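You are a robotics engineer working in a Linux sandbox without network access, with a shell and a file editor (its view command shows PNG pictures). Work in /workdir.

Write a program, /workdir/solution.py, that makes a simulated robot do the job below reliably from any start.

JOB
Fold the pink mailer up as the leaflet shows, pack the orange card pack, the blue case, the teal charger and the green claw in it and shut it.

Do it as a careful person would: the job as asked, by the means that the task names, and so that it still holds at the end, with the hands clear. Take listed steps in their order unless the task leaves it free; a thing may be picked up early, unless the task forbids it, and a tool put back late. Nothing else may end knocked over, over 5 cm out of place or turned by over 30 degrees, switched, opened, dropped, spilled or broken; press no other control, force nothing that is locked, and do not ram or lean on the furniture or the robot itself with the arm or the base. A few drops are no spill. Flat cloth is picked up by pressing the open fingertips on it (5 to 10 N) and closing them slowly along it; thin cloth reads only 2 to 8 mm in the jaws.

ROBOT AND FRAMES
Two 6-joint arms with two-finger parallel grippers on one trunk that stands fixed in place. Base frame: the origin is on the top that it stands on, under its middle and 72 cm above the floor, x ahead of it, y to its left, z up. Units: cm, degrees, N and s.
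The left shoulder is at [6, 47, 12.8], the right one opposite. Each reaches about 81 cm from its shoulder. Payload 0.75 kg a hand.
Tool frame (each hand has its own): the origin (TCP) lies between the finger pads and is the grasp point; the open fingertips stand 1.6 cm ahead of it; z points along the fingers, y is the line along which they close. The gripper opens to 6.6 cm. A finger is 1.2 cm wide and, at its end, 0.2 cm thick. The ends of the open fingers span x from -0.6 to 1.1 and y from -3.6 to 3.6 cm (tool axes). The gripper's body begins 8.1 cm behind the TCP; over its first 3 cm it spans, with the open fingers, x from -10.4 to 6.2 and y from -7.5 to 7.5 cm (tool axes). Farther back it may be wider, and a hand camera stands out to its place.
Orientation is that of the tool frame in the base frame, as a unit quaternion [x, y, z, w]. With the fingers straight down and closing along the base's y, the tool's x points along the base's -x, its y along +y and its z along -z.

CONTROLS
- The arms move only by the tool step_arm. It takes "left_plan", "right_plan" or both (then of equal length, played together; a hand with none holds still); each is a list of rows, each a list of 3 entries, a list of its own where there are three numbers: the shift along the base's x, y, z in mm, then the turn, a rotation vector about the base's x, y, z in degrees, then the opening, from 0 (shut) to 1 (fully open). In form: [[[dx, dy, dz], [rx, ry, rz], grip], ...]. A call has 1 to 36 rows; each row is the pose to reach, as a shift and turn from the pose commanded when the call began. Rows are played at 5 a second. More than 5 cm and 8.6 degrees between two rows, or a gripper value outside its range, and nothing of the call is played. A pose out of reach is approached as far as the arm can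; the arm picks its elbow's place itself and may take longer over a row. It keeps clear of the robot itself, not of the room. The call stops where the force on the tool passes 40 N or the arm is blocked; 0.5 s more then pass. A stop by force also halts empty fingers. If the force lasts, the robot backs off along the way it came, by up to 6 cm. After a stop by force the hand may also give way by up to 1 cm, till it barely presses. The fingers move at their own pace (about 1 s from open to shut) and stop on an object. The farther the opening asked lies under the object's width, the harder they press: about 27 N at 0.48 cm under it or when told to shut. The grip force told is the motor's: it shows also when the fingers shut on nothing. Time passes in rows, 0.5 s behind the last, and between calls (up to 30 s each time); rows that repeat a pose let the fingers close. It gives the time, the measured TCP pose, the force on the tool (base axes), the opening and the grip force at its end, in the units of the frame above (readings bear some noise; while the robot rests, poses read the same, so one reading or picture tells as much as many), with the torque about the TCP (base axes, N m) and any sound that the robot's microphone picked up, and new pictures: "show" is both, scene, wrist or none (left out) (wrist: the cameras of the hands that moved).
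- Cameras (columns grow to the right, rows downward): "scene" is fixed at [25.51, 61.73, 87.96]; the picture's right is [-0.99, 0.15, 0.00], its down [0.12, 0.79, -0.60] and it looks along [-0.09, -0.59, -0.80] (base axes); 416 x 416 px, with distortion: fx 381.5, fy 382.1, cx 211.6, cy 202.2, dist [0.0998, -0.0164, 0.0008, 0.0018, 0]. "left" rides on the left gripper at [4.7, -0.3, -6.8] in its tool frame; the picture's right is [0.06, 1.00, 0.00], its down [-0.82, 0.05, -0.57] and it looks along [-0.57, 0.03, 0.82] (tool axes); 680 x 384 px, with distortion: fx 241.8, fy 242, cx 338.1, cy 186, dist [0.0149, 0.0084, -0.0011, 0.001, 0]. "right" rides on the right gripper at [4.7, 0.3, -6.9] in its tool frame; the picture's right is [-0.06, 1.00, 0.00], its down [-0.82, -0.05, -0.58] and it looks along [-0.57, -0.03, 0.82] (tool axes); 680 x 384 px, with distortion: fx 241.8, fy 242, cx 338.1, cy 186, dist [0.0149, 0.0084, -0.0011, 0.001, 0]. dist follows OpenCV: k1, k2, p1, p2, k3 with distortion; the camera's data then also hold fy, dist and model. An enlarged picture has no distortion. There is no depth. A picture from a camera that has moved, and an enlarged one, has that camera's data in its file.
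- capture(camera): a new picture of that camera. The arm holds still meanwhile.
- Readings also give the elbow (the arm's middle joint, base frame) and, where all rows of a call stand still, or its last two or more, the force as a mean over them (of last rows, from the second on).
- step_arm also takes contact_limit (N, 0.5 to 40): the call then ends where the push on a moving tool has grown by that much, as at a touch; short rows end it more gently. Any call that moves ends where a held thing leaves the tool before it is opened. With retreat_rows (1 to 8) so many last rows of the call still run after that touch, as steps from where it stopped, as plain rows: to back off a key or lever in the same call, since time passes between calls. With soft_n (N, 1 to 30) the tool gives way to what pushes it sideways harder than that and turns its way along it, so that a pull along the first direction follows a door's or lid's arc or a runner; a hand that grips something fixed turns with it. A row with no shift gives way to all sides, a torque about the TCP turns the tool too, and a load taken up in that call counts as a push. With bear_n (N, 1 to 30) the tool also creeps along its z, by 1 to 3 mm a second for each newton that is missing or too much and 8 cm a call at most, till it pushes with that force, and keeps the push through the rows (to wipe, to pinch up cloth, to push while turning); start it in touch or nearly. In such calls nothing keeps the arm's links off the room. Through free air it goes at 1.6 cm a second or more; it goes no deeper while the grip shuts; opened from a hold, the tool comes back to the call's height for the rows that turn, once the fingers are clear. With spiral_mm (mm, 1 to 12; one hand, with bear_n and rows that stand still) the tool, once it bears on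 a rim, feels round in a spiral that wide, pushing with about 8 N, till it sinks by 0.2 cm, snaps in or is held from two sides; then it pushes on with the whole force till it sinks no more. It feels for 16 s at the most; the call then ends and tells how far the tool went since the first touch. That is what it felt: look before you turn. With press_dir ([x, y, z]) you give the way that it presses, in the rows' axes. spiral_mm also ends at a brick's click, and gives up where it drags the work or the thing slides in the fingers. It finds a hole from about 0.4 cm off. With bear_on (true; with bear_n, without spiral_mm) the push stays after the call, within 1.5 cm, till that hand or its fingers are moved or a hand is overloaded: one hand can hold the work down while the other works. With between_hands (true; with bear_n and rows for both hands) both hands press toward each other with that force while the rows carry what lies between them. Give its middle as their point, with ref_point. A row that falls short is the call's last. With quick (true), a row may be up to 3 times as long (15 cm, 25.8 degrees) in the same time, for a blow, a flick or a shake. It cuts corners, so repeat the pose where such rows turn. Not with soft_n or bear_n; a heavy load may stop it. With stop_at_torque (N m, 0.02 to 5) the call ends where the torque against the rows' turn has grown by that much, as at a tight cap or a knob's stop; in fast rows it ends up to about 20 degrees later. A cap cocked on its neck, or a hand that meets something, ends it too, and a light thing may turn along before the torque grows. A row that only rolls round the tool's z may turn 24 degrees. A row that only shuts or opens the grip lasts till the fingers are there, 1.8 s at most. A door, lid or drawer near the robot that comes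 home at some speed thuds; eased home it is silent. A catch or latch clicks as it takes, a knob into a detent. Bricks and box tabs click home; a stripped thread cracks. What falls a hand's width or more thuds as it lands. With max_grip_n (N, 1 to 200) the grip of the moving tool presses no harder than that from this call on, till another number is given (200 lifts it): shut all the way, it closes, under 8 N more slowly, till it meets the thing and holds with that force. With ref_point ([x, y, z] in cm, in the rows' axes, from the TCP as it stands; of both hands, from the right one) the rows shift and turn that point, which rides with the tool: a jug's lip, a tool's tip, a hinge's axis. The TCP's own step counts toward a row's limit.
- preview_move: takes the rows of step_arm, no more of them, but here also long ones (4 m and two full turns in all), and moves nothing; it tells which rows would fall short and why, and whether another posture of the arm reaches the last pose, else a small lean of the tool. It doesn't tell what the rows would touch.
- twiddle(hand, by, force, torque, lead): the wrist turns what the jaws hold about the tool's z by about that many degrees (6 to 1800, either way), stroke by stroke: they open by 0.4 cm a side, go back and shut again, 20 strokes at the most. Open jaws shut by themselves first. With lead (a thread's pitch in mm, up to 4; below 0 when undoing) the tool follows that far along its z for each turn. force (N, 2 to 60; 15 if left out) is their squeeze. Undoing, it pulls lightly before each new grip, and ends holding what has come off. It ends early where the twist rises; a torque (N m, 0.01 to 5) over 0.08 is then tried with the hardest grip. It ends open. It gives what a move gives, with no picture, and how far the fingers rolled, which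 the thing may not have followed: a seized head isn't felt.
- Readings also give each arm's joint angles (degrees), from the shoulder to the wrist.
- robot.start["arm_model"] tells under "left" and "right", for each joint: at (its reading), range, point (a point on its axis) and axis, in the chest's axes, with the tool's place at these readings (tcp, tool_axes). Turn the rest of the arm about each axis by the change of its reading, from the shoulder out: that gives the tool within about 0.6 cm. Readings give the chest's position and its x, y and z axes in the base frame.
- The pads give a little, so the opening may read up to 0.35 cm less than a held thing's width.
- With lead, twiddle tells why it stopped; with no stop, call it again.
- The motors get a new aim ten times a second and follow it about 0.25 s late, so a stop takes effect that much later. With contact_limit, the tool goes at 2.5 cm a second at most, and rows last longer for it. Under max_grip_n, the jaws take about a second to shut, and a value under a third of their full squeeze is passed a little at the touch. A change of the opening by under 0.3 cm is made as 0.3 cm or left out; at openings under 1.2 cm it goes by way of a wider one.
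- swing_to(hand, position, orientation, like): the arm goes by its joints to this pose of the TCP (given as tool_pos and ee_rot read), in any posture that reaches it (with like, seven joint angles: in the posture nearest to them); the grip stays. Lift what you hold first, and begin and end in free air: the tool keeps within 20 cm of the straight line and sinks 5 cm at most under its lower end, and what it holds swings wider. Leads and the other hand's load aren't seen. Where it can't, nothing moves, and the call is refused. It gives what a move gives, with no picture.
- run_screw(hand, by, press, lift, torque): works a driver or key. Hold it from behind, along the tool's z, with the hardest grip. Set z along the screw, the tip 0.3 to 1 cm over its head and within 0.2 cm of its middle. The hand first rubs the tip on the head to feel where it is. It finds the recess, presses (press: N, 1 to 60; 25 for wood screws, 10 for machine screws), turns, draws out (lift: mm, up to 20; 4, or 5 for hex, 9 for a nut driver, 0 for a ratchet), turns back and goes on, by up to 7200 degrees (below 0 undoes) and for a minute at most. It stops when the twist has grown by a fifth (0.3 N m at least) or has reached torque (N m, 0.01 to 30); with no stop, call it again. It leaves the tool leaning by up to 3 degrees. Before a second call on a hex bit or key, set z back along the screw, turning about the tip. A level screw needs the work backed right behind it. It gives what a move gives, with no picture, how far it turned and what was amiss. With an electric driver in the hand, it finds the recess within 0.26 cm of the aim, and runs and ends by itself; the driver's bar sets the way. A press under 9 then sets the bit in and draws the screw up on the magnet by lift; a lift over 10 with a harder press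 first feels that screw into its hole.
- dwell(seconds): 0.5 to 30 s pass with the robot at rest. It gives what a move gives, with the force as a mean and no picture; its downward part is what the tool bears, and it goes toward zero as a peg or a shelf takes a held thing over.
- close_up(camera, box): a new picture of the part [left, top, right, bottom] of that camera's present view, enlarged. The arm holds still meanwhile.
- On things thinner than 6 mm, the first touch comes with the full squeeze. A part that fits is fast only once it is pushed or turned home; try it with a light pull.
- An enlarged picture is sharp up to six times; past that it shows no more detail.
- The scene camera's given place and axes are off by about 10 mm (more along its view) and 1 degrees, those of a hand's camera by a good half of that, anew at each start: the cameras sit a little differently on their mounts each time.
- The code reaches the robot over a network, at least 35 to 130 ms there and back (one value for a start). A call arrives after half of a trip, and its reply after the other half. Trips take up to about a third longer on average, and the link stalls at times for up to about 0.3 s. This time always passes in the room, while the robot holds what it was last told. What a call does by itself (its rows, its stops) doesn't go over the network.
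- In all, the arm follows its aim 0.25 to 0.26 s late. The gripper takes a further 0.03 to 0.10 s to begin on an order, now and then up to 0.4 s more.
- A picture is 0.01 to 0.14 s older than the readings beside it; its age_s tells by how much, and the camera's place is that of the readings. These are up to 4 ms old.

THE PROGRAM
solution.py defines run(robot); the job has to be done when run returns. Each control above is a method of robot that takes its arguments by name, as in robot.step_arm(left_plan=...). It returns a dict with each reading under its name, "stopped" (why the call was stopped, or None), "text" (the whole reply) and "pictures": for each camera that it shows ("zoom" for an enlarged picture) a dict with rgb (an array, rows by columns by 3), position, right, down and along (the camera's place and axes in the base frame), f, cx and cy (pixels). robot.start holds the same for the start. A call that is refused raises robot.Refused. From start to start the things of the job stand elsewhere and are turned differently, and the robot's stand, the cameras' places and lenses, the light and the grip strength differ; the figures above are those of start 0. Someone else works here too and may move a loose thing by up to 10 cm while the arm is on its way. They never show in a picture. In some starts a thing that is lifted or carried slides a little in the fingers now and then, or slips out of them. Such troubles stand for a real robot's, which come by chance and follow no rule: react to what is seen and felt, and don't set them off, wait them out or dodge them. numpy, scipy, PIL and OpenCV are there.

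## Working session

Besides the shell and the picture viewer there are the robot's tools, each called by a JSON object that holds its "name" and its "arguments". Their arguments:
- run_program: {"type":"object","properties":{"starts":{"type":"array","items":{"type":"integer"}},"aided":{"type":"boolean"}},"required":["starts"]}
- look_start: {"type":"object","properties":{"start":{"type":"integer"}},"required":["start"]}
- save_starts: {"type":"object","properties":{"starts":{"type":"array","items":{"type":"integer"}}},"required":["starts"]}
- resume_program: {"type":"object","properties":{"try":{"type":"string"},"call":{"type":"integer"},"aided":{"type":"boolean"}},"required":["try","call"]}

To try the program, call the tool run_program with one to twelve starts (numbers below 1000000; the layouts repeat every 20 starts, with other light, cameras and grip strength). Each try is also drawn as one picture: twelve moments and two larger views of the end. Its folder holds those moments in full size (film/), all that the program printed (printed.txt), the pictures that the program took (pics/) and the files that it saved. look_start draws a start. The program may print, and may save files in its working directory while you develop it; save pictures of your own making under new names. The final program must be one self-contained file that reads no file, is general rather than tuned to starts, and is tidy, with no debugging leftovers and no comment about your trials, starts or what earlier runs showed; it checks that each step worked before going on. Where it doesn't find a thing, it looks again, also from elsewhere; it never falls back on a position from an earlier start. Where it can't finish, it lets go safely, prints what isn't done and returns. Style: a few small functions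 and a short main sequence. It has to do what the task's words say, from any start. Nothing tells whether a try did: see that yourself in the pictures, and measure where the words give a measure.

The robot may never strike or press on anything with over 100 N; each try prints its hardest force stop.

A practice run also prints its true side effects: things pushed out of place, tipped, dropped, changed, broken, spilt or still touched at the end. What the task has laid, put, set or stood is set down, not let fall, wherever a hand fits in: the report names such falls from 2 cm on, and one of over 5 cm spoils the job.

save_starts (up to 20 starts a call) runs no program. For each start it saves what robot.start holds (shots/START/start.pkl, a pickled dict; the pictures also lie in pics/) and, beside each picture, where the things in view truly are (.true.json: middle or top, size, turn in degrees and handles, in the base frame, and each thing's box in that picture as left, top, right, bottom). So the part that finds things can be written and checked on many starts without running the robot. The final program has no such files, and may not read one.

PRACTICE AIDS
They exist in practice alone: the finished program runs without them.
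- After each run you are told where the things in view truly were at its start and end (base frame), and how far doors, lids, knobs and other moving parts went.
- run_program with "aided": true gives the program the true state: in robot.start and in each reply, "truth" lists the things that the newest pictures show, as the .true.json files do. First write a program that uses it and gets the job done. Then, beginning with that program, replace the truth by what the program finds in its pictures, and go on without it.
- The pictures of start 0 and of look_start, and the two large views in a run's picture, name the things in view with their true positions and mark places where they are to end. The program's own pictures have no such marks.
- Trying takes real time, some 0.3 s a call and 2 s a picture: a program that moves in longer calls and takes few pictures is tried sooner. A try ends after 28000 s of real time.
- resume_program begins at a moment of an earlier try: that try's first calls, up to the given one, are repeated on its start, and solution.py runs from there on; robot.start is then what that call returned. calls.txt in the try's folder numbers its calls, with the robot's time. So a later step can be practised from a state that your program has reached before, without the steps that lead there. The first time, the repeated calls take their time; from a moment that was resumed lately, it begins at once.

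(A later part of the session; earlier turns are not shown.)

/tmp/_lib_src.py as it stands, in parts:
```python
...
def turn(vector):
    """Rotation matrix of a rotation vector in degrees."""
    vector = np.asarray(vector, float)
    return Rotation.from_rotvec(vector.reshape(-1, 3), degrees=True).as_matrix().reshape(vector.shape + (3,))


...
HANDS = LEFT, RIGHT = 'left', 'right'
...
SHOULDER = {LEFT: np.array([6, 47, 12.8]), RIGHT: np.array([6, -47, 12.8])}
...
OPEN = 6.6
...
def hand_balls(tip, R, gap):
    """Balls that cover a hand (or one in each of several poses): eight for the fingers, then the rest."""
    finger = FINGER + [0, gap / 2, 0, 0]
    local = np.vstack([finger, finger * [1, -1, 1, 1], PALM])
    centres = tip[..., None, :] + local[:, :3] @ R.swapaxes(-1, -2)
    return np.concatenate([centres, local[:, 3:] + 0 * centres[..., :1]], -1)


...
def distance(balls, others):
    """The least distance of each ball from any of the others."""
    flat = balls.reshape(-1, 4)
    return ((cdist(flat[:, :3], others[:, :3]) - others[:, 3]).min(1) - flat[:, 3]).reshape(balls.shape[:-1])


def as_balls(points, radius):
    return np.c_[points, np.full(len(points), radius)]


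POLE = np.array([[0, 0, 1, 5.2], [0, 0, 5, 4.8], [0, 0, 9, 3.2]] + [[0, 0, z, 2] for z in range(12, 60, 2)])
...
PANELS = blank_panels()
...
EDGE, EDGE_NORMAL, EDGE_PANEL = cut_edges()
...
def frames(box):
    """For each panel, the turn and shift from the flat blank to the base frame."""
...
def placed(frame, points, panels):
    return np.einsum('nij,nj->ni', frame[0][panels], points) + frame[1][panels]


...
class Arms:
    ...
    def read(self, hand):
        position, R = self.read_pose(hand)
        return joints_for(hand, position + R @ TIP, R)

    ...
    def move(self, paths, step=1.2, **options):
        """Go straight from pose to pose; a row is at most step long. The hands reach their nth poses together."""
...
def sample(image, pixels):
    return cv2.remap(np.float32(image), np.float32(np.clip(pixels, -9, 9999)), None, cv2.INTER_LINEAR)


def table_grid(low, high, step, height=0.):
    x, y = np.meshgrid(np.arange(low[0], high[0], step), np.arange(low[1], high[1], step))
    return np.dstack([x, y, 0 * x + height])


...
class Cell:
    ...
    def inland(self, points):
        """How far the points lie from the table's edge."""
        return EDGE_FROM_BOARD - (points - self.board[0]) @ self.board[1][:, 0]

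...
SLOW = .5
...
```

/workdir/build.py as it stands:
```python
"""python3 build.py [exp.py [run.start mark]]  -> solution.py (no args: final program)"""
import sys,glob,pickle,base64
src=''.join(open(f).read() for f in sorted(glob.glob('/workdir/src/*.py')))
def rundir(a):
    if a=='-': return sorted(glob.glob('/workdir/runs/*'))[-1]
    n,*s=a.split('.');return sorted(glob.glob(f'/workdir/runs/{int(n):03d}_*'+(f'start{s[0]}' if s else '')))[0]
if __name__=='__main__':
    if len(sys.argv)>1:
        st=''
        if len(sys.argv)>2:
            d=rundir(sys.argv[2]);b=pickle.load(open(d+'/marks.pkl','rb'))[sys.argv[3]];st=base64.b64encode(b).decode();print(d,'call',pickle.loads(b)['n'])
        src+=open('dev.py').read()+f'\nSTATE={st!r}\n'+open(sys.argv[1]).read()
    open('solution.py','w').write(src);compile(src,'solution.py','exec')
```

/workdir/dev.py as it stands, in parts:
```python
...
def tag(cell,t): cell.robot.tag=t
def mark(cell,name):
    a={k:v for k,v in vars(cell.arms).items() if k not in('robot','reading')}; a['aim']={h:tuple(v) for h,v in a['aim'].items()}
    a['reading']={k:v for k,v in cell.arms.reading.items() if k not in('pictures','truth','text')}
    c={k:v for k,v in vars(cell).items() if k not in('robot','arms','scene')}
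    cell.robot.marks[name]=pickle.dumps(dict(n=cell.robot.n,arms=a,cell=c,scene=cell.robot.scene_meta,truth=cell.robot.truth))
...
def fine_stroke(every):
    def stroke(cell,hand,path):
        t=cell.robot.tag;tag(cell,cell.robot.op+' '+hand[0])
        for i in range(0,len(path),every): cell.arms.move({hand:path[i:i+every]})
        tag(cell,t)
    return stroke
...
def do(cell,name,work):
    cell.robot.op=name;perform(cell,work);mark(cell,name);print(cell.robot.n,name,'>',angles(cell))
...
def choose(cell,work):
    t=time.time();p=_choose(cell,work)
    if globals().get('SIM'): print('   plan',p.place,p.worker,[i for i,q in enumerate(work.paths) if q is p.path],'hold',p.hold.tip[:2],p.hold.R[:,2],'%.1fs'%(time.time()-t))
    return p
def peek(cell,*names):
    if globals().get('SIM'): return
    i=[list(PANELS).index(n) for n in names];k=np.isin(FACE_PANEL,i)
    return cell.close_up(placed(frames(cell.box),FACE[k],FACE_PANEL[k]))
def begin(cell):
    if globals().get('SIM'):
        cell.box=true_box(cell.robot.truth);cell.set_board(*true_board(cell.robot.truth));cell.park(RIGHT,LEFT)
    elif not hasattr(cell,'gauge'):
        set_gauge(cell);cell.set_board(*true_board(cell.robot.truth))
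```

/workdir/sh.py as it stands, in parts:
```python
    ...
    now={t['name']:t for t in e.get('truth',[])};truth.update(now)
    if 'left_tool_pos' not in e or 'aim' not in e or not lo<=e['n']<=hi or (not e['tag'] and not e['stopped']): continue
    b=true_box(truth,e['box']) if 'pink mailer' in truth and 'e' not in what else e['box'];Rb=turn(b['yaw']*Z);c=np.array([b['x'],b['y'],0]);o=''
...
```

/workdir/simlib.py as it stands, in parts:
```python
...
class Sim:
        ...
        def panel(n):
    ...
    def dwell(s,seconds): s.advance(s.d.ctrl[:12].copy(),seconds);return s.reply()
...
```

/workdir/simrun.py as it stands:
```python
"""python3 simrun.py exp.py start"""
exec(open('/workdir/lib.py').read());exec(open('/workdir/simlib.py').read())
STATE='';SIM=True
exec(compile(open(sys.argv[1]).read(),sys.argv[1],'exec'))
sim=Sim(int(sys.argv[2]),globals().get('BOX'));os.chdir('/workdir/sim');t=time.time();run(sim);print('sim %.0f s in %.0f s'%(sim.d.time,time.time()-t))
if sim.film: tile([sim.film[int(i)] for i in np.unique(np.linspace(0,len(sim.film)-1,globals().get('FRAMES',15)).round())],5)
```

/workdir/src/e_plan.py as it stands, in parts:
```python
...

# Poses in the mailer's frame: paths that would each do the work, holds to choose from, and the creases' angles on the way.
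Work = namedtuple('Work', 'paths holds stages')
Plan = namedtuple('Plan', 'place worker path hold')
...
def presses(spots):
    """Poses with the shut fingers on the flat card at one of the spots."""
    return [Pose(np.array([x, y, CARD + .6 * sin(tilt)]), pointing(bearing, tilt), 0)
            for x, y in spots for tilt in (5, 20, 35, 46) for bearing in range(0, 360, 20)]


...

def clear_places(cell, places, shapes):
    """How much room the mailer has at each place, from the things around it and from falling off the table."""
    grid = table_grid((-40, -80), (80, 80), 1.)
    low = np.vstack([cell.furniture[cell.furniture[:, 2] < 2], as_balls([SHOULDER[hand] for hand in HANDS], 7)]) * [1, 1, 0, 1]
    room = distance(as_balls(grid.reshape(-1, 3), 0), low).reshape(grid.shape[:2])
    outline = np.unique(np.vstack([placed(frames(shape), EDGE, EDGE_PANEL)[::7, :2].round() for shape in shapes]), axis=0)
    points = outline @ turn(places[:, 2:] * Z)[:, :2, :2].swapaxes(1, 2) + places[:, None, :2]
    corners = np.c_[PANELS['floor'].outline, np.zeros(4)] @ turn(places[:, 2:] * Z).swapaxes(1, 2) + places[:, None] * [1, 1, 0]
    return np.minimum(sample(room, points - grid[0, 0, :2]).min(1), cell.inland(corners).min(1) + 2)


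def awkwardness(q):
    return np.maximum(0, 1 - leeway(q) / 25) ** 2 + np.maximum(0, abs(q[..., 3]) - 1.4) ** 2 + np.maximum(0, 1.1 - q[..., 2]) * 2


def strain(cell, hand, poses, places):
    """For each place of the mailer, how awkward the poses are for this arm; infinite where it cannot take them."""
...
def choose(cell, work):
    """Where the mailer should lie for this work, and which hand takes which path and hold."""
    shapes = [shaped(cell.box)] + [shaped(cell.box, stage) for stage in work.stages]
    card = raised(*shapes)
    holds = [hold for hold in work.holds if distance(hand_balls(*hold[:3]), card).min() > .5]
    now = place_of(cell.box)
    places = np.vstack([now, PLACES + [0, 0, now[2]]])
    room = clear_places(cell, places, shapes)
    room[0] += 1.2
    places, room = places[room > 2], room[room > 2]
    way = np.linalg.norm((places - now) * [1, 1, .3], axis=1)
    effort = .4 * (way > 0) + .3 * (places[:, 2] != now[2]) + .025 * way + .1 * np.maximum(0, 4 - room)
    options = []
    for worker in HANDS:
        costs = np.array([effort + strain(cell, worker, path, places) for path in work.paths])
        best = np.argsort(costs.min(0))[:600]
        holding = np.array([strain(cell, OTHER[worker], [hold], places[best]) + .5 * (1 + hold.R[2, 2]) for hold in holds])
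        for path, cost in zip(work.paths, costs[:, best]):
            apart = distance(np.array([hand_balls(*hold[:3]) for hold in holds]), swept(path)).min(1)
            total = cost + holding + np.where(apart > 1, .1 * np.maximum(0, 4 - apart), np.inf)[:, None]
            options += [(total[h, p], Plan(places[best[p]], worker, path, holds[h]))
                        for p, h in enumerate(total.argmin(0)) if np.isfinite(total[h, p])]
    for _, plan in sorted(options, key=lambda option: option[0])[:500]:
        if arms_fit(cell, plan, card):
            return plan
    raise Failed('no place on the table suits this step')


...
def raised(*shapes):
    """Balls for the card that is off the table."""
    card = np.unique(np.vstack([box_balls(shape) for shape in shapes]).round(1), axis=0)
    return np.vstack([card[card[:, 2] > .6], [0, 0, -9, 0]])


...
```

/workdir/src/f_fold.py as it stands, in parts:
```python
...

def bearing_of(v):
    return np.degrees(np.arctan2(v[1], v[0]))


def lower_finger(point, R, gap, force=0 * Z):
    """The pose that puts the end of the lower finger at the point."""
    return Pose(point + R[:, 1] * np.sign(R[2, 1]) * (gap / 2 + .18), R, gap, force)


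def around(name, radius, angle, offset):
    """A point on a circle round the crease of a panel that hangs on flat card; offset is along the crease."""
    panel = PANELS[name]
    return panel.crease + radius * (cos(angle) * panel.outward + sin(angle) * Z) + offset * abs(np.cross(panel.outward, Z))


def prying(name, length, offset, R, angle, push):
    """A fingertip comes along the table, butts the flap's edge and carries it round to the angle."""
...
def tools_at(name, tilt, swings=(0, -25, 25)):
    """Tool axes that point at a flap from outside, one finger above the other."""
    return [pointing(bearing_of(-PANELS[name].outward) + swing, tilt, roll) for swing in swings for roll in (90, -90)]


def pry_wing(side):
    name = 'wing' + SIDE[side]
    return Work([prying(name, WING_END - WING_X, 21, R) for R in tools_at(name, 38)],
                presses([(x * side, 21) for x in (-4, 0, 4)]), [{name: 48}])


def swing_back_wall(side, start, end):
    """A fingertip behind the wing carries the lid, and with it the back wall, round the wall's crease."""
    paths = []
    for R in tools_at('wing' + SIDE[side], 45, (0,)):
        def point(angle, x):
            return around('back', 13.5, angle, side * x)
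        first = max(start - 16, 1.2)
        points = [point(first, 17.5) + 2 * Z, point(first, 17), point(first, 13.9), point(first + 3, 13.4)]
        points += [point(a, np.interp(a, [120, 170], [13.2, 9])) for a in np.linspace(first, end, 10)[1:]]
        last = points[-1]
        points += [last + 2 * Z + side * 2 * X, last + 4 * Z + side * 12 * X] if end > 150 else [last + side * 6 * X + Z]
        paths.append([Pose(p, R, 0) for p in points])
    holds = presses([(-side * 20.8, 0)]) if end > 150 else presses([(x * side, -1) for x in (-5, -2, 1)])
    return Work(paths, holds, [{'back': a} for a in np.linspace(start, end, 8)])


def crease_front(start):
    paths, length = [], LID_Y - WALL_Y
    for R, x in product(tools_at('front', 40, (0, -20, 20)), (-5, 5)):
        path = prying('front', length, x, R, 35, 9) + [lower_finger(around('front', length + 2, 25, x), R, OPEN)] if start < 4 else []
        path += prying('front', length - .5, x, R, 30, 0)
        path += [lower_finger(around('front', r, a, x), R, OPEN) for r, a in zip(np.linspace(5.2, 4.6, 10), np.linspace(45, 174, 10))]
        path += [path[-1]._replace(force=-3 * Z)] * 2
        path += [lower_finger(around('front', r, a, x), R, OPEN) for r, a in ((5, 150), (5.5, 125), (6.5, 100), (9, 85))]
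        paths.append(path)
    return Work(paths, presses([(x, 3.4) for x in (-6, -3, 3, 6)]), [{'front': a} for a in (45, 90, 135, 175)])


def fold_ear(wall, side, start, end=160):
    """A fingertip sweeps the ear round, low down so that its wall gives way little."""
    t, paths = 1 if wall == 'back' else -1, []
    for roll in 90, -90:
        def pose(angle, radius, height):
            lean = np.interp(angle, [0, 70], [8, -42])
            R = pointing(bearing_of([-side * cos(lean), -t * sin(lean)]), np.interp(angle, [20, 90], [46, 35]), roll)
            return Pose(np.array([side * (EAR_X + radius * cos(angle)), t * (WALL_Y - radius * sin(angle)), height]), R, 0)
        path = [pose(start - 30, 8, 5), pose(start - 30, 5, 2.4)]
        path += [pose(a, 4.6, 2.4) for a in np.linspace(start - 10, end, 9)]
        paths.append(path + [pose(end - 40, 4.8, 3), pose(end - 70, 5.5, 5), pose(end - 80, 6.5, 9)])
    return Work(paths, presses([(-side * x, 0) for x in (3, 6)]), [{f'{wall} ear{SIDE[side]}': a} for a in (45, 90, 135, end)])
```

{"name": "resume_program", "arguments": {"try": "016_start10", "call": 81, "aided": true}}

```text
start 10: the program ran to its end; ended at 275 s after 68 calls; force stops 0; side effects: none; picture: runs/017_start10/film.png
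truly, at the start (base frame, cm): pink mailer middle [20.0, -2.3, 0.2], turned 107.0 degrees; orange card pack middle [7.5, 32.5, 1.6], turned 94.0 degrees; pink mailer inside top [19.6, -2.4, 0.3], turned 107.0 degrees; blue case middle [16.1, 32.9, 1.6], turned 84.0 degrees; teal charger middle [30.9, 32.7, 1.7], turned 170.0 degrees; green claw middle [23.5, 32.0, 2.4], turned 98.0 degrees; small work board middle [19.0, 32.5, 0.3], turned 90.0 degrees; pink mailer left inner wall middle [26.0, -22.3, 0.2], turned to 0.0 degrees (shut 90.0, open 0.0); pink mailer left wall top middle [25.0, -19.0, 0.2], turned to 0.0 degrees (shut 90.0, open 0.0); pink mailer right inner wall middle [13.9, 17.7, 0.2], turned to 0.0 degrees (shut 90.0, open 0.0); pink mailer left outer wall middle [24.0, -15.7, 0.2], turned to 0.0 degrees (shut 90.0, open 0.0); pink mailer right front ear middle [25.3, 13.4, 0.2], turned to -0.0 degrees (shut 90.0, open 0.0); pink mailer left front ear middle [33.1, -12.4, 0.2], turned to -0.0 degrees (shut 90.0, open 0.0); pink mailer right wall top middle [14.9, 14.4, 0.2], turned to 0.0 degrees (shut 90.0, open 0.0); pink mailer left back ear middle [14.6, -18.0, 0.2], turned to 0.0 degrees (shut 90.0, open 0.0); pink mailer right outer wall middle [15.9, 11.1, 0.2], turned to 0.0 degrees (shut 90.0, open 0.0)
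truly, at the end (base frame, cm): pink mailer middle [23.0, -4.0, 0.2], turned 75.0 degrees; orange card pack middle [7.5, 32.5, 1.6], turned 94.0 degrees; pink mailer inside top [22.7, -3.9, 0.3], turned 75.0 degrees; blue case middle [16.1, 32.9, 1.6], turned 84.0 degrees; teal charger middle [30.9, 32.7, 1.7], turned 170.0 degrees; green claw middle [23.5, 32.0, 2.4], turned 98.0 degrees; pink mailer right outer wall middle [26.6, 9.5, 0.2], turned to 0.0 degrees (shut 90.0, open 0.0); pink mailer back wall middle [13.5, -1.5, 0.2], turned to 0.0 degrees (shut 90.0, open 0.0); pink mailer right back ear middle [17.1, 11.5, 0.2], turned to 0.1 degrees (shut 90.0, open 0.0); pink mailer right wall top middle [27.4, 12.9, 0.2], turned to -0.1 degrees (shut 90.0, open 0.0); pink mailer front wall middle [32.5, -6.5, 0.2], turned to 0.1 degrees (shut 90.0, open 0.0); pink mailer left front ear middle [29.0, -19.5, 0.2], turned to 0.0 degrees (shut 90.0, open 0.0); pink mailer right front ear middle [35.8, 6.6, 0.2], turned to 0.0 degrees (shut 90.0, open 0.0); pink mailer right inner wall middle [28.3, 16.2, 0.2], turned to 0.1 degrees (shut 90.0, open 0.0); pink mailer left outer wall middle [19.5, -17.6, 0.2], turned to 0.2 degrees (shut 90.0, open 0.0); pink mailer lid middle [4.2, 0.9, 0.2], turned to -0.0 degrees (shut 90.0, open 0.0)
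truly, parts that move: pink mailer left inner wall turns from 90 (shut) to 0 (open) degrees: 0 at the start, 0 to 0.2 on the way, 0.1 at the end; pink mailer left wall top turns from 90 (shut) to 0 (open) degrees: 0 at the start, -0.1 to 0 on the way, -0.1 at the end; pink mailer right inner wall turns from 90 (shut) to 0 (open) degrees: 0 at the start, 0 to 0.1 on the way, 0.1 at the end; pink mailer left outer wall turns from 90 (shut) to 0 (open) degrees: 0 at the start, 0 to 0.3 on the way, 0.2 at the end; pink mailer right front ear turns from 90 (shut) to 0 (open) degrees: -0 at the start, -0 to -0 on the way, 0 at the end; pink mailer left front ear turns from 90 (shut) to 0 (open) degrees: -0 at the start, -0 to -0 on the way, 0 at the end; pink mailer right wall top turns from 90 (shut) to 0 (open) degrees: 0 at the start, -0.1 to 0 on the way, -0.1 at the end; pink mailer left back ear turns from 90 (shut) to 0 (open) degrees: 0 at the start, 0 to 0 on the way, 0 at the end
149 front > x:23 y:-4 yaw:75
```

```bash
cd /workdir && python3 sh.py 17 lrt 82 122| cut -c1-200
```

```text
82 .  |l 43.6 -26.0 23.7 e 0.0 0.1 0.2 F 0 2 -5 g6.6|r -46.0 2.0 23.5 e -0.1 0.1 -0.0 F -2 -8 3 g6.6  M20.0 -2.3 107
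83 .  |l 43.6 -26.0 23.7 e -0.0 0.1 0.3 F -1 1 -6 g6.6|r -46.4 1.4 23.5 e -0.1 -0.0 0.1 F -3 -9 6 g6.6  M20.0 -2.3 107
84 .  |l 21.4 0.1 3.3 e 0.1 0.0 -0.0 F -0 -1 5 g0.0|r -46.3 1.5 23.5 e -0.0 0.0 0.0 F -2 -6 2 g6.6  M20.0 -2.3 107
85 .  |l 21.3 0.1 0.3 e 0.1 0.1 -0.1 F -2 -1 12 g0.0|r -46.3 1.5 23.5 e -0.0 0.0 0.0 F -3 -4 1 g6.6  M20.0 -2.3 107
86 .  |l 21.3 0.1 0.3 e 0.1 0.1 -0.1 F -1 -1 15 g0.0|r -20.9 0.3 3.3 e -0.1 -0.1 -0.0 F 1 -2 5 g0.0  M20.0 -2.3 107
87 .  |l 21.3 0.1 0.3 e 0.1 0.1 -0.1 F -0 1 14 g0.0|r -20.7 0.4 0.4 e 0.0 -0.0 0.0 F 1 -2 17 g0.0  M20.0 -2.3 107
88 .  |l 20.6 -5.4 0.2 e 0.2 0.1 -0.1 F 9 9 7 g0.0|r -20.8 1.4 0.4 e 0.2 -0.1 0.0 F 9 -6 1 g0.0  M22.0 -3.6 86
89 .  |l 20.5 -5.4 3.4 e 0.0 -0.2 0.1 F -0 1 -7 g0.0|r -21.0 1.2 3.3 e 0.1 0.2 -0.1 F -0 1 -9 g0.0  M22.0 -3.5 85
91 .  |l 50.1 -6.7 22.7 e -1.0 -1.0 -0.7 F 1 -9 3 g6.6|r -20.8 1.1 3.6 e 0.3 0.1 0.2 F 3 -0 -6 g0.0  M22.0 -3.5 85
92 .  |l 51.3 -5.8 23.4 e 0.2 -0.0 -0.1 F 0 -9 3 g6.6|r -20.8 1.1 3.6 e 0.3 0.1 0.2 F 3 -2 -5 g0.0  M22.0 -3.5 85
93 .  |l 51.4 -5.6 23.4 e 0.2 0.1 -0.0 F -1 -6 0 g6.6|r -42.5 -13.9 23.4 e -0.0 -0.0 -0.1 F 0 -1 -7 g6.6  M22.0 -3.5 85
94 .  |l 21.1 0.4 3.3 e 0.0 0.1 -0.1 F -0 0 5 g0.0|r -42.6 -14.0 23.7 e -0.1 -0.0 0.2 F 1 -4 -3 g6.6  M22.0 -3.5 85
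95 .  |l 21.1 0.3 0.3 e 0.0 0.1 -0.1 F 1 1 12 g0.0|r -42.6 -14.0 23.7 e -0.1 -0.1 0.3 F 1 -3 -2 g6.6  M22.0 -3.5 85
96 .  |l 21.1 0.3 0.3 e 0.0 0.1 -0.1 F 1 1 13 g0.0|r -20.9 0.1 3.3 e 0.0 -0.1 -0.0 F 2 -1 5 g0.0  M22.0 -3.5 85
97 .  |l 21.1 0.3 0.3 e 0.0 0.1 -0.1 F 1 -1 13 g0.0|r -20.9 0.2 0.4 e 0.0 0.1 -0.0 F 3 -1 19 g0.0  M22.0 -3.5 85
98 .  |l 21.2 -1.2 0.2 e 0.2 0.1 -0.1 F 8 8 7 g0.0|r -21.0 0.6 0.4 e -0.0 0.0 0.0 F 13 -5 1 g0.0  M23.7 -3.9 79
99 .  |l 20.8 -1.4 3.4 e -0.1 -0.2 0.0 F -0 0 -8 g0.0|r -21.1 0.7 3.3 e -0.1 0.1 -0.1 F -0 -0 -8 g0.0  M23.7 -3.9 79
101 .  |l 6.0 3.8 3.5 e -0.1 0.1 0.0 F 10 7 2 g0.0|r -21.0 0.7 3.4 e 0.1 0.0 0.0 F -0 0 -8 g0.0  M23.7 -3.9 79
102 .  |l 6.1 3.9 0.4 e -0.0 0.3 -0.1 F 1 2 13 g0.0|r -20.9 0.6 3.4 e 0.1 0.0 0.1 F 2 -0 -7 g0.0  M23.7 -3.9 79
104 .  |l 6.1 3.9 0.4 e -0.0 0.3 -0.1 F 1 4 14 g0.0|r -4.9 -11.4 4.9 e 0.0 -0.0 0.2 F -14 12 0 g6.6  M23.7 -3.9 79
106 f  |l 6.1 3.9 0.4 e -0.0 0.3 -0.1 F 1 4 14 g0.0|r -4.9 -11.4 2.9 e -0.0 -0.1 0.1 F 3 -3 5 g6.6  M23.7 -3.9 79
107 f  |l 6.1 3.9 0.4 e -0.0 0.3 -0.1 F 2 2 15 g0.0|r -4.9 -11.3 2.2 e -0.0 -0.3 -0.0 F 8 -11 14 g6.5  M23.7 -3.9 79
108 f  |l 6.1 3.9 0.4 e -0.0 0.3 -0.1 F 1 2 16 g0.0|r -5.0 -10.9 2.2 e -0.1 -0.4 -0.0 F 15 -14 -1 g6.6  M23.7 -3.9 79
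109 f  |l 6.0 3.9 0.4 e -0.1 0.5 -0.1 F -0 4 15 g0.0|r -4.1 -10.1 2.3 e 0.0 0.5 0.1 F 14 -16 0 g6.6  M23.2 -4.0 76
110 f  |l 6.1 3.8 0.4 e -0.1 0.5 -0.1 F -2 2 19 g0.0|r -4.3 -10.1 2.9 e -0.1 0.6 -0.3 F -2 -5 -8 g6.6 fr3 M23.0 -4.0 76
111 f  |l 6.0 3.9 0.4 e -0.1 0.5 -0.1 F -1 1 17 g0.0|r -3.7 -9.3 4.1 e 0.2 1.3 0.1 F 10 -6 -6 g6.6  M23.0 -4.0 75
112 f  |l 6.0 3.9 0.4 e -0.1 0.5 -0.1 F -1 1 17 g0.0|r -3.9 -8.8 4.6 e 0.0 1.4 -0.3 F 15 -10 -4 g6.6  M23.0 -4.0 75
113 f  |l 6.0 3.9 0.4 e -0.1 0.5 -0.1 F -1 2 17 g0.0|r -4.0 -8.5 5.2 e 0.0 1.3 -0.4 F 16 -11 -3 g6.6  M23.0 -4.0 75
114 f  |l 6.0 3.9 0.4 e -0.1 0.5 -0.1 F -1 2 16 g0.0|r -3.9 -12.2 6.1 e -0.1 0.0 0.2 F -15 11 -1 g6.6  M23.0 -4.0 75
115 f  |l 6.0 3.9 0.4 e -0.1 0.5 -0.1 F -2 2 18 g0.0|r -3.8 -11.8 4.9 e 0.1 0.1 0.1 F 4 -3 4 g6.6  M23.0 -4.0 75
116 f  |l 6.0 3.9 0.4 e -0.1 0.5 -0.1 F -1 1 16 g0.0|r -3.8 -11.8 2.8 e 0.1 0.1 0.0 F 2 -2 4 g6.6  M23.0 -4.0 75
117 f  |l 6.0 3.9 0.4 e -0.1 0.5 -0.1 F -1 1 16 g0.0|r -3.8 -11.7 2.2 e 0.1 -0.2 -0.0 F 4 -6 11 g6.5  M23.0 -4.0 75
118 f  |l 6.0 3.9 0.4 e -0.1 0.5 -0.1 F -1 1 17 g0.0|r -3.9 -11.5 2.2 e 0.1 -0.6 0.0 F 15 -16 2 g6.6  M23.0 -4.0 75
119 f  |l 6.0 3.9 0.4 e -0.1 0.5 -0.1 F -2 1 17 g0.0|r -3.9 -10.9 2.2 e 0.0 -0.6 -0.0 F 16 -14 -0 g6.6  M23.0 -4.0 75
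120 f  |l 6.0 3.9 0.4 e -0.1 0.5 -0.1 F -1 0 17 g0.0|r -3.9 -10.2 3.1 e 0.1 0.1 0.1 F 4 -3 -6 g6.6  M23.0 -4.0 75
121 f  |l 6.0 3.9 0.4 e -0.1 0.5 -0.1 F -1 1 16 g0.0|r -3.9 -10.1 3.7 e 0.0 0.0 0.0 F -2 1 -8 g6.6  M23.0 -4.0 75
122 f  |l 6.0 3.9 0.4 e -0.1 0.5 -0.1 F -2 1 17 g0.0|r -3.8 -10.0 4.5 e 0.2 -0.0 0.1 F 16 -9 -4 g6.6  M23.0 -4.0 75
```

View /workdir/runs/017_start10/film.png

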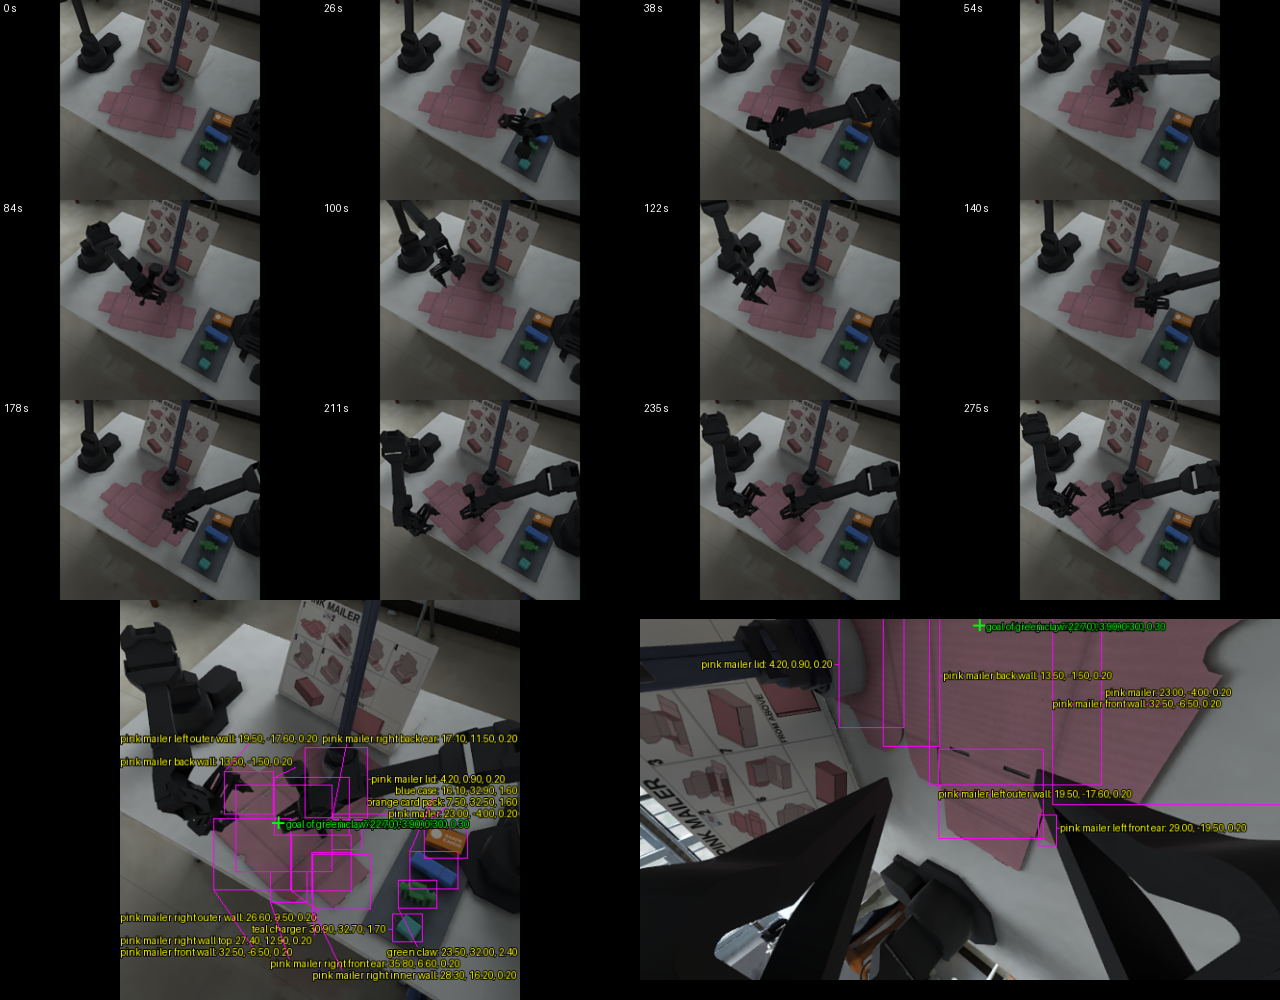

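```bash
cd /workdir
python3 - <<'E'
s=open('src/e_plan.py').read()
a=s.index('def clear_places(');b=s.index('def awkwardness(')
s=s[:a]+'''def clear_places(cell, places, shapes):
    """How much room the mailer has at each place, from the things around it and from falling off the table."""
    def at_places(points):
        return (points * [1, 1, 0]) @ turn(places[:, 2:] * Z).swapaxes(1, 2) + places[:, None] * [1, 1, 0]

    grid = table_grid((-40, -80), (80, 80), 1.)
    low = np.vstack([cell.furniture[len(POLE):], as_balls([SHOULDER[hand] * [1, 1, 0] for hand in HANDS], 7)])
    room = distance(as_balls(grid.reshape(-1, 3), 0), low[low[:, 2] < 2] * [1, 1, 0, 1]).reshape(grid.shape[:2])
    outline = np.unique(np.vstack([placed(frames(shape), EDGE, EDGE_PANEL)[::7].round() * [1, 1, 0] for shape in shapes]), axis=0)
    standing = np.unique((raised(*shapes)[:, :3] / 2).round() * [2, 2, 0], axis=0)     # flat card passes under the pole's foot
    return np.min([sample(room, (at_places(outline) - grid[0, 0])[..., :2]).min(1),
                   np.linalg.norm(at_places(standing), axis=-1).min(1) - POLE[0, 3],
                   cell.inland(at_places(np.c_[PANELS['floor'].outline, np.zeros(4)])).min(1) + 2], 0)


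'''+s[b:]
s=s.replace("""# Poses in the mailer's frame: paths that would each do the work, holds to choose from, and the creases' angles on the way.
Work = namedtuple('Work', 'paths holds stages')""","""# In the mailer's frame: the ways to do a work (a path, and spots to hold), and the creases' angles that it goes through.
Work = namedtuple('Work', 'ways stages')""")
s=s.replace("""    holds = [hold for hold in work.holds if distance(hand_balls(*hold[:3]), card).min() > .5]""","""    holds = [hold for hold in presses(sorted({spot for _, spots in work.ways for spot in spots}))
             if distance(hand_balls(*hold[:3]), card).min() > .5]""")
s=s.replace("for path in work.paths])","for path, _ in work.ways])").replace("for path, cost in zip(work.paths, costs[:, best]):","for (path, spots), cost in zip(work.ways, costs[:, best]):")
s=s.replace("""            total = cost + holding + np.where(apart > 1,""","""            usable = (apart > 1) & [tuple(hold.tip[:2]) in spots for hold in holds]
            total = cost + holding + np.where(usable,""")
open('src/e_plan.py','w').write(s)
s=open('src/f_fold.py').read()
a=s.index('def pry_wing(');b=s.index('def swing_back_wall(')
s=s[:a]+'''def pry(name, offsets, depths):
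    """Lift a flat flap so far that it springs back only part of the way. The hold is in line with the push."""
    ways = [(prying(name, LENGTH[name], offset, R, 40, 9) + [lower_finger(around(name, LENGTH[name] + 2, 30, offset), R, OPEN)],
             [tuple(around(name, -depth, 0, offset)[:2]) for depth in depths])
            for R, offset in product(tools_at(name, 40, (0, -20, 20)), offsets)]
    return Work(ways, [{name: 40}])


'''+s[b:]
a=s.index('def crease_front(');b=s.index('def fold_ear(')
s=s[:a]+'''def crease_front():
    ways = []
    for R, x in product(tools_at('front', 40, (0, -20, 20)), (-4, 4)):
        path = prying('front', LENGTH['front'] - .5, x, R, 30, 0)
        path += [lower_finger(around('front', r, a, x), R, OPEN) for r, a in zip(np.linspace(5.2, 4.6, 10), np.linspace(45, 174, 10))]
        path += [path[-1]._replace(force=-3 * Z)] * 2
        path += [lower_finger(around('front', r, a, x), R, OPEN) for r, a in ((5, 150), (5.5, 125), (6.5, 100), (9, 85))]
        ways.append((path, [(x, 3.4) for x in (-6, -3, 3, 6)]))
    return Work(ways, [{'front': a} for a in (45, 90, 135, 175)])


'''+s[b:]
s=s.replace('def bearing_of(','''LENGTH = {name: float((panel.outline @ panel.outward[:2]).max() - panel.crease @ panel.outward) for name, panel in PANELS.items()}


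def bearing_of(''')
open('src/f_fold.py','w').write(s)
s=open('dev.py').read()
s=s.replace("[i for i,q in enumerate(work.paths) if q is p.path]","[i for i,q in enumerate(work.ways) if q[0] is p.path]")
open('dev.py','w').write(s)
E
cat > e5.py <<'E'
look=aided_look
def stroke2(cell,hand,path):
    peek(cell,'front');tag(cell,'f')
    for i in range(0,len(path)-4,2): cell.arms.move({hand:path[:-4][i:i+2]})
    peek(cell,'front')
    for p in path[-4:]: cell.arms.move({hand:[p]})
    peek(cell,'front');tag(cell,'wait');cell.robot.dwell(seconds=5);cell.robot.dwell(seconds=15);mark(cell,'front1')
    tag(cell,'again');cell.arms.move({hand:[path[-1]._replace(tip=path[-15].tip+3*Z+(path[-15].tip-path[-12].tip)*[1,1,0])]+path[-15:-4]})
    cell.robot.dwell(seconds=15);cell.arms.move({hand:path[-4:]});peek(cell,'front');tag(cell,'')
def stroke1(cell,hand,path):
    peek(cell,'front');fine_stroke(1)(cell,hand,path)
def main(cell):
    global stroke
    begin(cell);stroke=stroke1
    for k in range(3):
        do(cell,'pry',pry('front',(-3,3),(6,9)))
        if cell.box['front']>4: break
    else: return
    stroke=stroke2
    do(cell,'front',crease_front())
E
python3 simrun.py e5.py 10;python3 build.py e5.py 16.10 cal
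```

```text
   plan [ 24.  -2. 107.] left [11] hold [3.   2.34] [ 0.07  0.06 -1.  ] 1.1s
46 pry > front:12 x:24 y:-2 yaw:107
   plan [ 24.11  -2.08 106.58] left [11] hold [-6.   3.4] [ 0.54  0.2  -0.82] 1.4s
69 front > front:76 x:23 y:-2 yaw:110
sim 156 s in 36 s
/workdir/runs/016_start10 call 81
```

{"name": "resume_program", "arguments": {"try": "016_start10", "call": 81, "aided": true}}

```text
start 10: the program ran to its end; ended at 290 s after 88 calls; force stops 0; side effects: none; picture: runs/018_start10/film.png
truly, at the start (base frame, cm): pink mailer middle [20.0, -2.3, 0.2], turned 107.0 degrees; orange card pack middle [7.5, 32.5, 1.6], turned 94.0 degrees; pink mailer inside top [19.6, -2.4, 0.3], turned 107.0 degrees; blue case middle [16.1, 32.9, 1.6], turned 84.0 degrees; teal charger middle [30.9, 32.7, 1.7], turned 170.0 degrees; green claw middle [23.5, 32.0, 2.4], turned 98.0 degrees; small work board middle [19.0, 32.5, 0.3], turned 90.0 degrees; pink mailer left inner wall middle [26.0, -22.3, 0.2], turned to 0.0 degrees (shut 90.0, open 0.0); pink mailer left wall top middle [25.0, -19.0, 0.2], turned to 0.0 degrees (shut 90.0, open 0.0); pink mailer right inner wall middle [13.9, 17.7, 0.2], turned to 0.0 degrees (shut 90.0, open 0.0); pink mailer left outer wall middle [24.0, -15.7, 0.2], turned to 0.0 degrees (shut 90.0, open 0.0); pink mailer right front ear middle [25.3, 13.4, 0.2], turned to -0.0 degrees (shut 90.0, open 0.0); pink mailer left front ear middle [33.1, -12.4, 0.2], turned to -0.0 degrees (shut 90.0, open 0.0); pink mailer right wall top middle [14.9, 14.4, 0.2], turned to 0.0 degrees (shut 90.0, open 0.0); pink mailer left back ear middle [14.6, -18.0, 0.2], turned to 0.0 degrees (shut 90.0, open 0.0);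 pink mailer right outer wall middle [15.9, 11.1, 0.2], turned to 0.0 degrees (shut 90.0, open 0.0)
truly, at the end (base frame, cm): pink mailer middle [24.2, -2.5, 0.2], turned 107.0 degrees; orange card pack middle [7.5, 32.5, 1.6], turned 94.0 degrees; pink mailer inside top [23.9, -2.6, 0.3], turned 107.0 degrees; blue case middle [16.1, 32.9, 1.6], turned 84.0 degrees; teal charger middle [30.9, 32.7, 1.7], turned 170.0 degrees; green claw middle [23.5, 32.0, 2.4], turned 98.0 degrees; pink mailer front wall middle [33.6, 0.5, 0.3], turned to 3.4 degrees (shut 90.0, open 0.0); pink mailer back wall middle [14.9, -5.4, 0.2], turned to -0.0 degrees (shut 90.0, open 0.0); pink mailer right outer wall middle [20.1, 10.9, 0.2], turned to 0.1 degrees (shut 90.0, open 0.0); pink mailer right back ear middle [11.0, 7.5, 0.2], turned to 0.3 degrees (shut 90.0, open 0.0); pink mailer right front ear middle [29.5, 13.3, 0.3], turned to 0.0 degrees (shut 90.0, open 0.0); pink mailer right wall top middle [19.0, 14.2, 0.2], turned to -0.1 degrees (shut 90.0, open 0.0); pink mailer left front ear middle [37.5, -12.4, 0.3], turned to 0.0 degrees (shut 90.0, open 0.0); pink mailer left outer wall middle [28.4, -15.8, 0.2], turned to 0.3 degrees (shut 90.0, open 0.0); pink mailer lid middle [5.7, -8.2, 0.2], turned to 0.0 degrees (shut 90.0, open 0.0); pink mailer right inner wall middle [18.0, 17.5, 0.2], turned to 0.1 degrees (shut 90.0, open 0.0)
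truly, parts that move: pink mailer left inner wall turns from 90 (shut) to 0 (open) degrees: 0 at the start, 0 to 0.1 on the way, 0.1 at the end; pink mailer left wall top turns from 90 (shut) to 0 (open) degrees: 0 at the start, -0.1 to 0 on the way, -0.1 at the end; pink mailer right inner wall turns from 90 (shut) to 0 (open) degrees: 0 at the start, 0 to 0.1 on the way, 0.1 at the end; pink mailer left outer wall turns from 90 (shut) to 0 (open) degrees: 0 at the start, 0 to 0.3 on the way, 0.3 at the end; pink mailer right front ear turns from 90 (shut) to 0 (open) degrees: -0 at the start, -0 to -0 on the way, 0 at the end; pink mailer left front ear turns from 90 (shut) to 0 (open) degrees: -0 at the start, -0 to -0 on the way, 0 at the end; pink mailer right wall top turns from 90 (shut) to 0 (open) degrees: 0 at the start, -0.1 to 0 on the way, -0.1 at the end; pink mailer left back ear turns from 90 (shut) to 0 (open) degrees: 0 at the start, 0 to 0 on the way, 0 at the end
137 pry > x:25 y:-2 yaw:106
153 pry > x:25 y:-2 yaw:107
169 pry > front:3 x:24 y:-2 yaw:107
```

```bash
cd /workdir; python3 sh.py - lt | cut -c1-200
```

```text
127 pry l  |l 2.2 -11.5 2.9 e -0.0 0.3 0.1 F -3 -1 4 g6.6  M25.0 -2.4 106
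128 pry l  |l 2.3 -11.5 2.1 e 0.1 0.1 -0.1 F -4 -5 8 g6.5  M25.0 -2.4 106
129 pry l  |l 2.4 -11.3 2.1 e 0.2 -0.4 -0.1 F -15 -13 0 g6.6  M25.0 -2.4 106
130 pry l  |l 2.5 -10.5 2.1 e 0.3 0.1 -0.1 F -14 -19 0 g6.6  M24.8 -2.4 106
131 pry l  |l 2.5 -10.4 2.9 e 0.3 0.1 -0.4 F 2 -8 -8 g6.6 fr5 M24.8 -2.4 106
132 pry l  |l 2.0 -9.0 4.0 e -0.1 1.2 -0.3 F -13 -7 -4 g6.6  M24.8 -2.4 106
133 pry l  |l 2.3 -8.1 4.7 e 0.1 1.6 -0.5 F -17 -9 -3 g6.6  M24.8 -2.4 106
134 pry l  |l 2.4 -7.7 5.3 e 0.2 1.4 -0.8 F -16 -9 -3 g6.6  M24.8 -2.4 106
135 pry l  |l 2.2 -11.4 6.5 e 0.1 -0.0 -0.0 F 14 11 -0 g6.6  M24.8 -2.4 106
143 pry l  |l 2.3 -12.0 2.7 e -0.0 -0.1 -0.1 F -2 -1 4 g6.6  M24.8 -2.5 106
144 pry l  |l 2.4 -11.8 2.1 e 0.1 -0.3 -0.1 F -8 -10 12 g6.5  M24.8 -2.5 106
145 pry l  |l 2.5 -11.6 2.1 e 0.1 -0.7 -0.1 F -15 -13 2 g6.6  M24.8 -2.5 106
146 pry l  |l 2.3 -10.4 2.1 e 0.1 -0.0 -0.1 F -14 -19 -1 g6.6  M24.7 -2.4 106
147 pry l  |l 2.4 -10.3 3.1 e 0.2 0.1 -0.1 F -0 -9 -8 g6.6 fr7 M24.6 -2.4 106
148 pry l  |l 2.1 -9.6 4.1 e 0.1 0.6 -0.2 F -13 -8 -5 g6.6  M24.6 -2.4 107
149 pry l  |l 2.2 -8.2 4.8 e 0.2 1.6 -0.5 F -15 -9 -4 g6.6  M24.6 -2.4 107
150 pry l  |l 2.3 -7.7 5.4 e 0.3 1.4 -0.7 F -15 -10 -3 g6.6  M24.6 -2.4 107
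151 pry l  |l 2.1 -11.6 6.6 e 0.1 -0.2 0.1 F 15 11 0 g6.6  M24.6 -2.4 107
159 pry l  |l 2.2 -11.9 2.7 e 0.1 -0.1 -0.1 F -2 -2 4 g6.6  M24.6 -2.4 107
160 pry l  |l 2.2 -11.8 2.1 e 0.1 -0.2 -0.1 F -7 -10 13 g6.5  M24.6 -2.4 107
161 pry l  |l 2.2 -11.2 2.1 e 0.1 -0.3 -0.1 F -12 -10 -1 g6.6  M24.6 -2.4 107
162 pry l  |l 2.5 -10.5 2.1 e 0.3 0.0 -0.1 F -15 -18 -0 g6.6  M24.4 -2.5 107
163 pry l  |l 2.5 -10.4 2.9 e 0.4 0.1 -0.3 F -1 -10 -8 g6.6 fr6 M24.4 -2.5 107
164 pry l  |l 2.5 -10.2 3.7 e 0.4 -0.0 -0.6 F -1 -9 -9 g6.6 fr12 M24.4 -2.5 107
165 pry l  |l 2.5 -10.0 4.3 e 0.5 -0.2 -0.9 F -16 -19 -7 g6.6 fr18 M24.3 -2.4 107
166 pry l  |l 2.3 -7.9 5.2 e 0.3 1.4 -0.9 F -16 -8 -3 g6.6 fr3 M24.2 -2.4 107
167 pry l  |l 2.0 -11.6 6.6 e 0.0 -0.0 0.0 F 11 7 0 g6.6 fr3 M24.2 -2.4 107
```

```bash
cd /workdir && sed -i "s/ or (not e\['tag'\] and not e\['stopped'\]): continue/ or (not e['tag'] and not e['stopped'] and 'a' not in what): continue/" sh.py && python3 sh.py - lrta2 82 104| cut -c1-200
```

```text
82   |l 43.62 -26.01 23.71 e 0.03 0.04 0.26 F 0 2 -5 g6.6|r -45.95 2.02 23.48 e -0.15 0.10 -0.02 F -2 -8 3 g6.6  M20.0 -2.3 107
83   |l 43.62 -26.00 23.75 e 0.03 0.04 0.30 F -1 1 -6 g6.6|r -46.29 1.47 23.52 e 0.01 0.03 0.07 F -3 -7 4 g6.6  M20.0 -2.3 107
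84   |l 43.60 -26.02 23.82 e 0.01 0.02 0.37 F -0 -0 -4 g6.6|r 0.41 0.41 3.75 e 0.18 0.22 0.39 F -11 8 0 g0.0  M20.0 -2.3 107
85   |l 43.60 -26.03 23.85 e 0.01 0.02 0.40 F -0 -0 -2 g6.6|r 0.32 0.37 0.34 e 0.08 0.17 -0.01 F 7 -3 14 g0.0  M20.0 -2.3 107
86   |l 43.04 -22.81 23.91 e 0.04 0.02 0.46 F -1 -1 -2 g6.6|r -2.03 -1.04 0.34 e -0.56 -0.34 -0.01 F -14 8 5 g0.0  M22.9 -0.8 107
87   |l 42.92 -22.88 23.92 e 0.04 0.02 0.47 F -1 -1 -2 g6.6|r -1.68 -0.76 3.21 e -0.08 0.00 -0.14 F -1 1 -8 g0.0  M22.8 -0.7 107
89   |l 42.92 -22.88 23.95 e 0.04 0.02 0.50 F -0 -2 -1 g6.6|r -1.55 -0.80 3.47 e 0.04 -0.03 0.11 F 2 -2 -5 g0.0  M22.8 -0.7 107
90   |l 42.91 -22.86 23.98 e 0.04 0.04 0.53 F -1 -2 1 g6.6|r -47.04 4.31 23.44 e -0.02 -0.28 -0.01 F -3 -10 4 g6.6  M22.8 -0.7 107
91   |l 42.91 -22.86 23.99 e 0.04 0.04 0.54 F 1 0 -0 g6.6|r 0.17 0.26 3.55 e 0.01 0.11 0.20 F -12 10 1 g0.0  M22.8 -0.7 107
92   |l 42.91 -22.86 24.00 e 0.03 0.04 0.55 F 0 -0 -0 g6.6|r 0.33 0.34 0.34 e 0.17 0.19 -0.01 F 4 -3 14 g0.0  M22.8 -0.7 107
93   |l 43.42 -20.99 24.02 e 0.04 0.05 0.57 F 0 -1 -1 g6.6|r -2.00 0.13 0.33 e -0.53 -0.19 -0.03 F -15 9 6 g0.0  M23.9 -0.5 106
94   |l 43.30 -21.06 24.02 e 0.04 0.05 0.57 F -1 -1 -1 g6.6|r -1.66 0.36 3.27 e -0.07 0.11 -0.09 F -1 1 -8 g0.0  M23.8 -0.4 106
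96   |l 43.30 -21.05 24.03 e 0.04 0.06 0.58 F -0 -1 -0 g6.6|r -1.54 0.31 3.52 e 0.05 0.06 0.16 F 2 -1 -6 g0.0  M23.8 -0.4 106
97   |l 43.28 -21.06 24.03 e 0.02 0.04 0.58 F -1 -1 0 g6.6|r -47.11 4.64 23.28 e -0.01 -0.16 -0.17 F -3 -11 4 g6.6  M23.8 -0.4 106
98   |l 43.29 -21.05 24.03 e 0.03 0.05 0.58 F -1 -1 1 g6.6|r 0.36 -0.01 3.55 e 0.16 -0.13 0.19 F -12 9 1 g0.0  M23.8 -0.4 106
99   |l 43.29 -21.05 24.03 e 0.03 0.05 0.58 F -0 -1 1 g6.6|r 0.30 0.19 0.35 e 0.10 0.06 0.00 F 4 -3 14 g0.0  M23.8 -0.4 106
100   |l 44.33 -19.00 24.04 e 0.03 0.05 0.59 F -1 -0 0 g6.6|r -1.84 0.37 0.35 e -0.58 -0.35 0.00 F -15 6 10 g0.0  M24.4 -0.6 104
101   |l 44.33 -19.00 24.04 e 0.03 0.05 0.59 F -0 0 -1 g6.6|r -1.29 0.74 3.15 e -0.03 0.02 -0.20 F -1 1 -7 g0.0  M24.4 -0.6 104
103   |l 44.33 -19.00 24.05 e 0.02 0.05 0.60 F -0 -1 0 g6.6|r -1.19 0.70 3.37 e 0.07 -0.02 0.02 F 4 -3 -6 g0.0  M24.4 -0.6 104
104   |l 44.34 -18.99 24.05 e 0.03 0.06 0.60 F -0 -0 0 g6.6|r -46.86 3.67 23.58 e 0.04 -0.03 0.13 F -2 -11 5 g6.6  M24.4 -0.6 104
```

```bash
cd /workdir
cat > e5.py <<'E'
look=aided_look
PLACES=PLACES[:0]
def stroke2(cell,hand,path):
    peek(cell,'front');tag(cell,'f')
    for i in range(0,len(path)-4,2): cell.arms.move({hand:path[:-4][i:i+2]})
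    peek(cell,'front')
    for p in path[-4:]: cell.arms.move({hand:[p]})
    peek(cell,'front');tag(cell,'wait');cell.robot.dwell(seconds=5);cell.robot.dwell(seconds=15);mark(cell,'front1')
    tag(cell,'again');cell.arms.move({hand:[path[-1]._replace(tip=path[-15].tip+3*Z+(path[-15].tip-path[-12].tip)*[1,1,0])]+path[-15:-4]})
    cell.robot.dwell(seconds=15);cell.arms.move({hand:path[-4:]});peek(cell,'front');tag(cell,'')
def stroke1(cell,hand,path):
    peek(cell,cell.robot.op);tag(cell,cell.robot.op+' '+hand[0]);cell.arms.move({hand:path[:4]});cell.arms.move({hand:path[4:-1]},2);cell.arms.move({hand:path[-1:]});tag(cell,'')
def main(cell):
    global stroke
    begin(cell);stroke=stroke1
    for n,o,d in ('inner+',(0,),(11,15,18)),('inner-',(0,),(11,15,18)),('front',(-3,3),(6,9)):
        try: do(cell,n,pry(n,o,d))
        except Failed as e: print(n,e)
    stroke=stroke2
    do(cell,'crease',crease_front())
E
python3 build.py e5.py 18 pry
```

```text
/workdir/runs/018_start10 call 169
```

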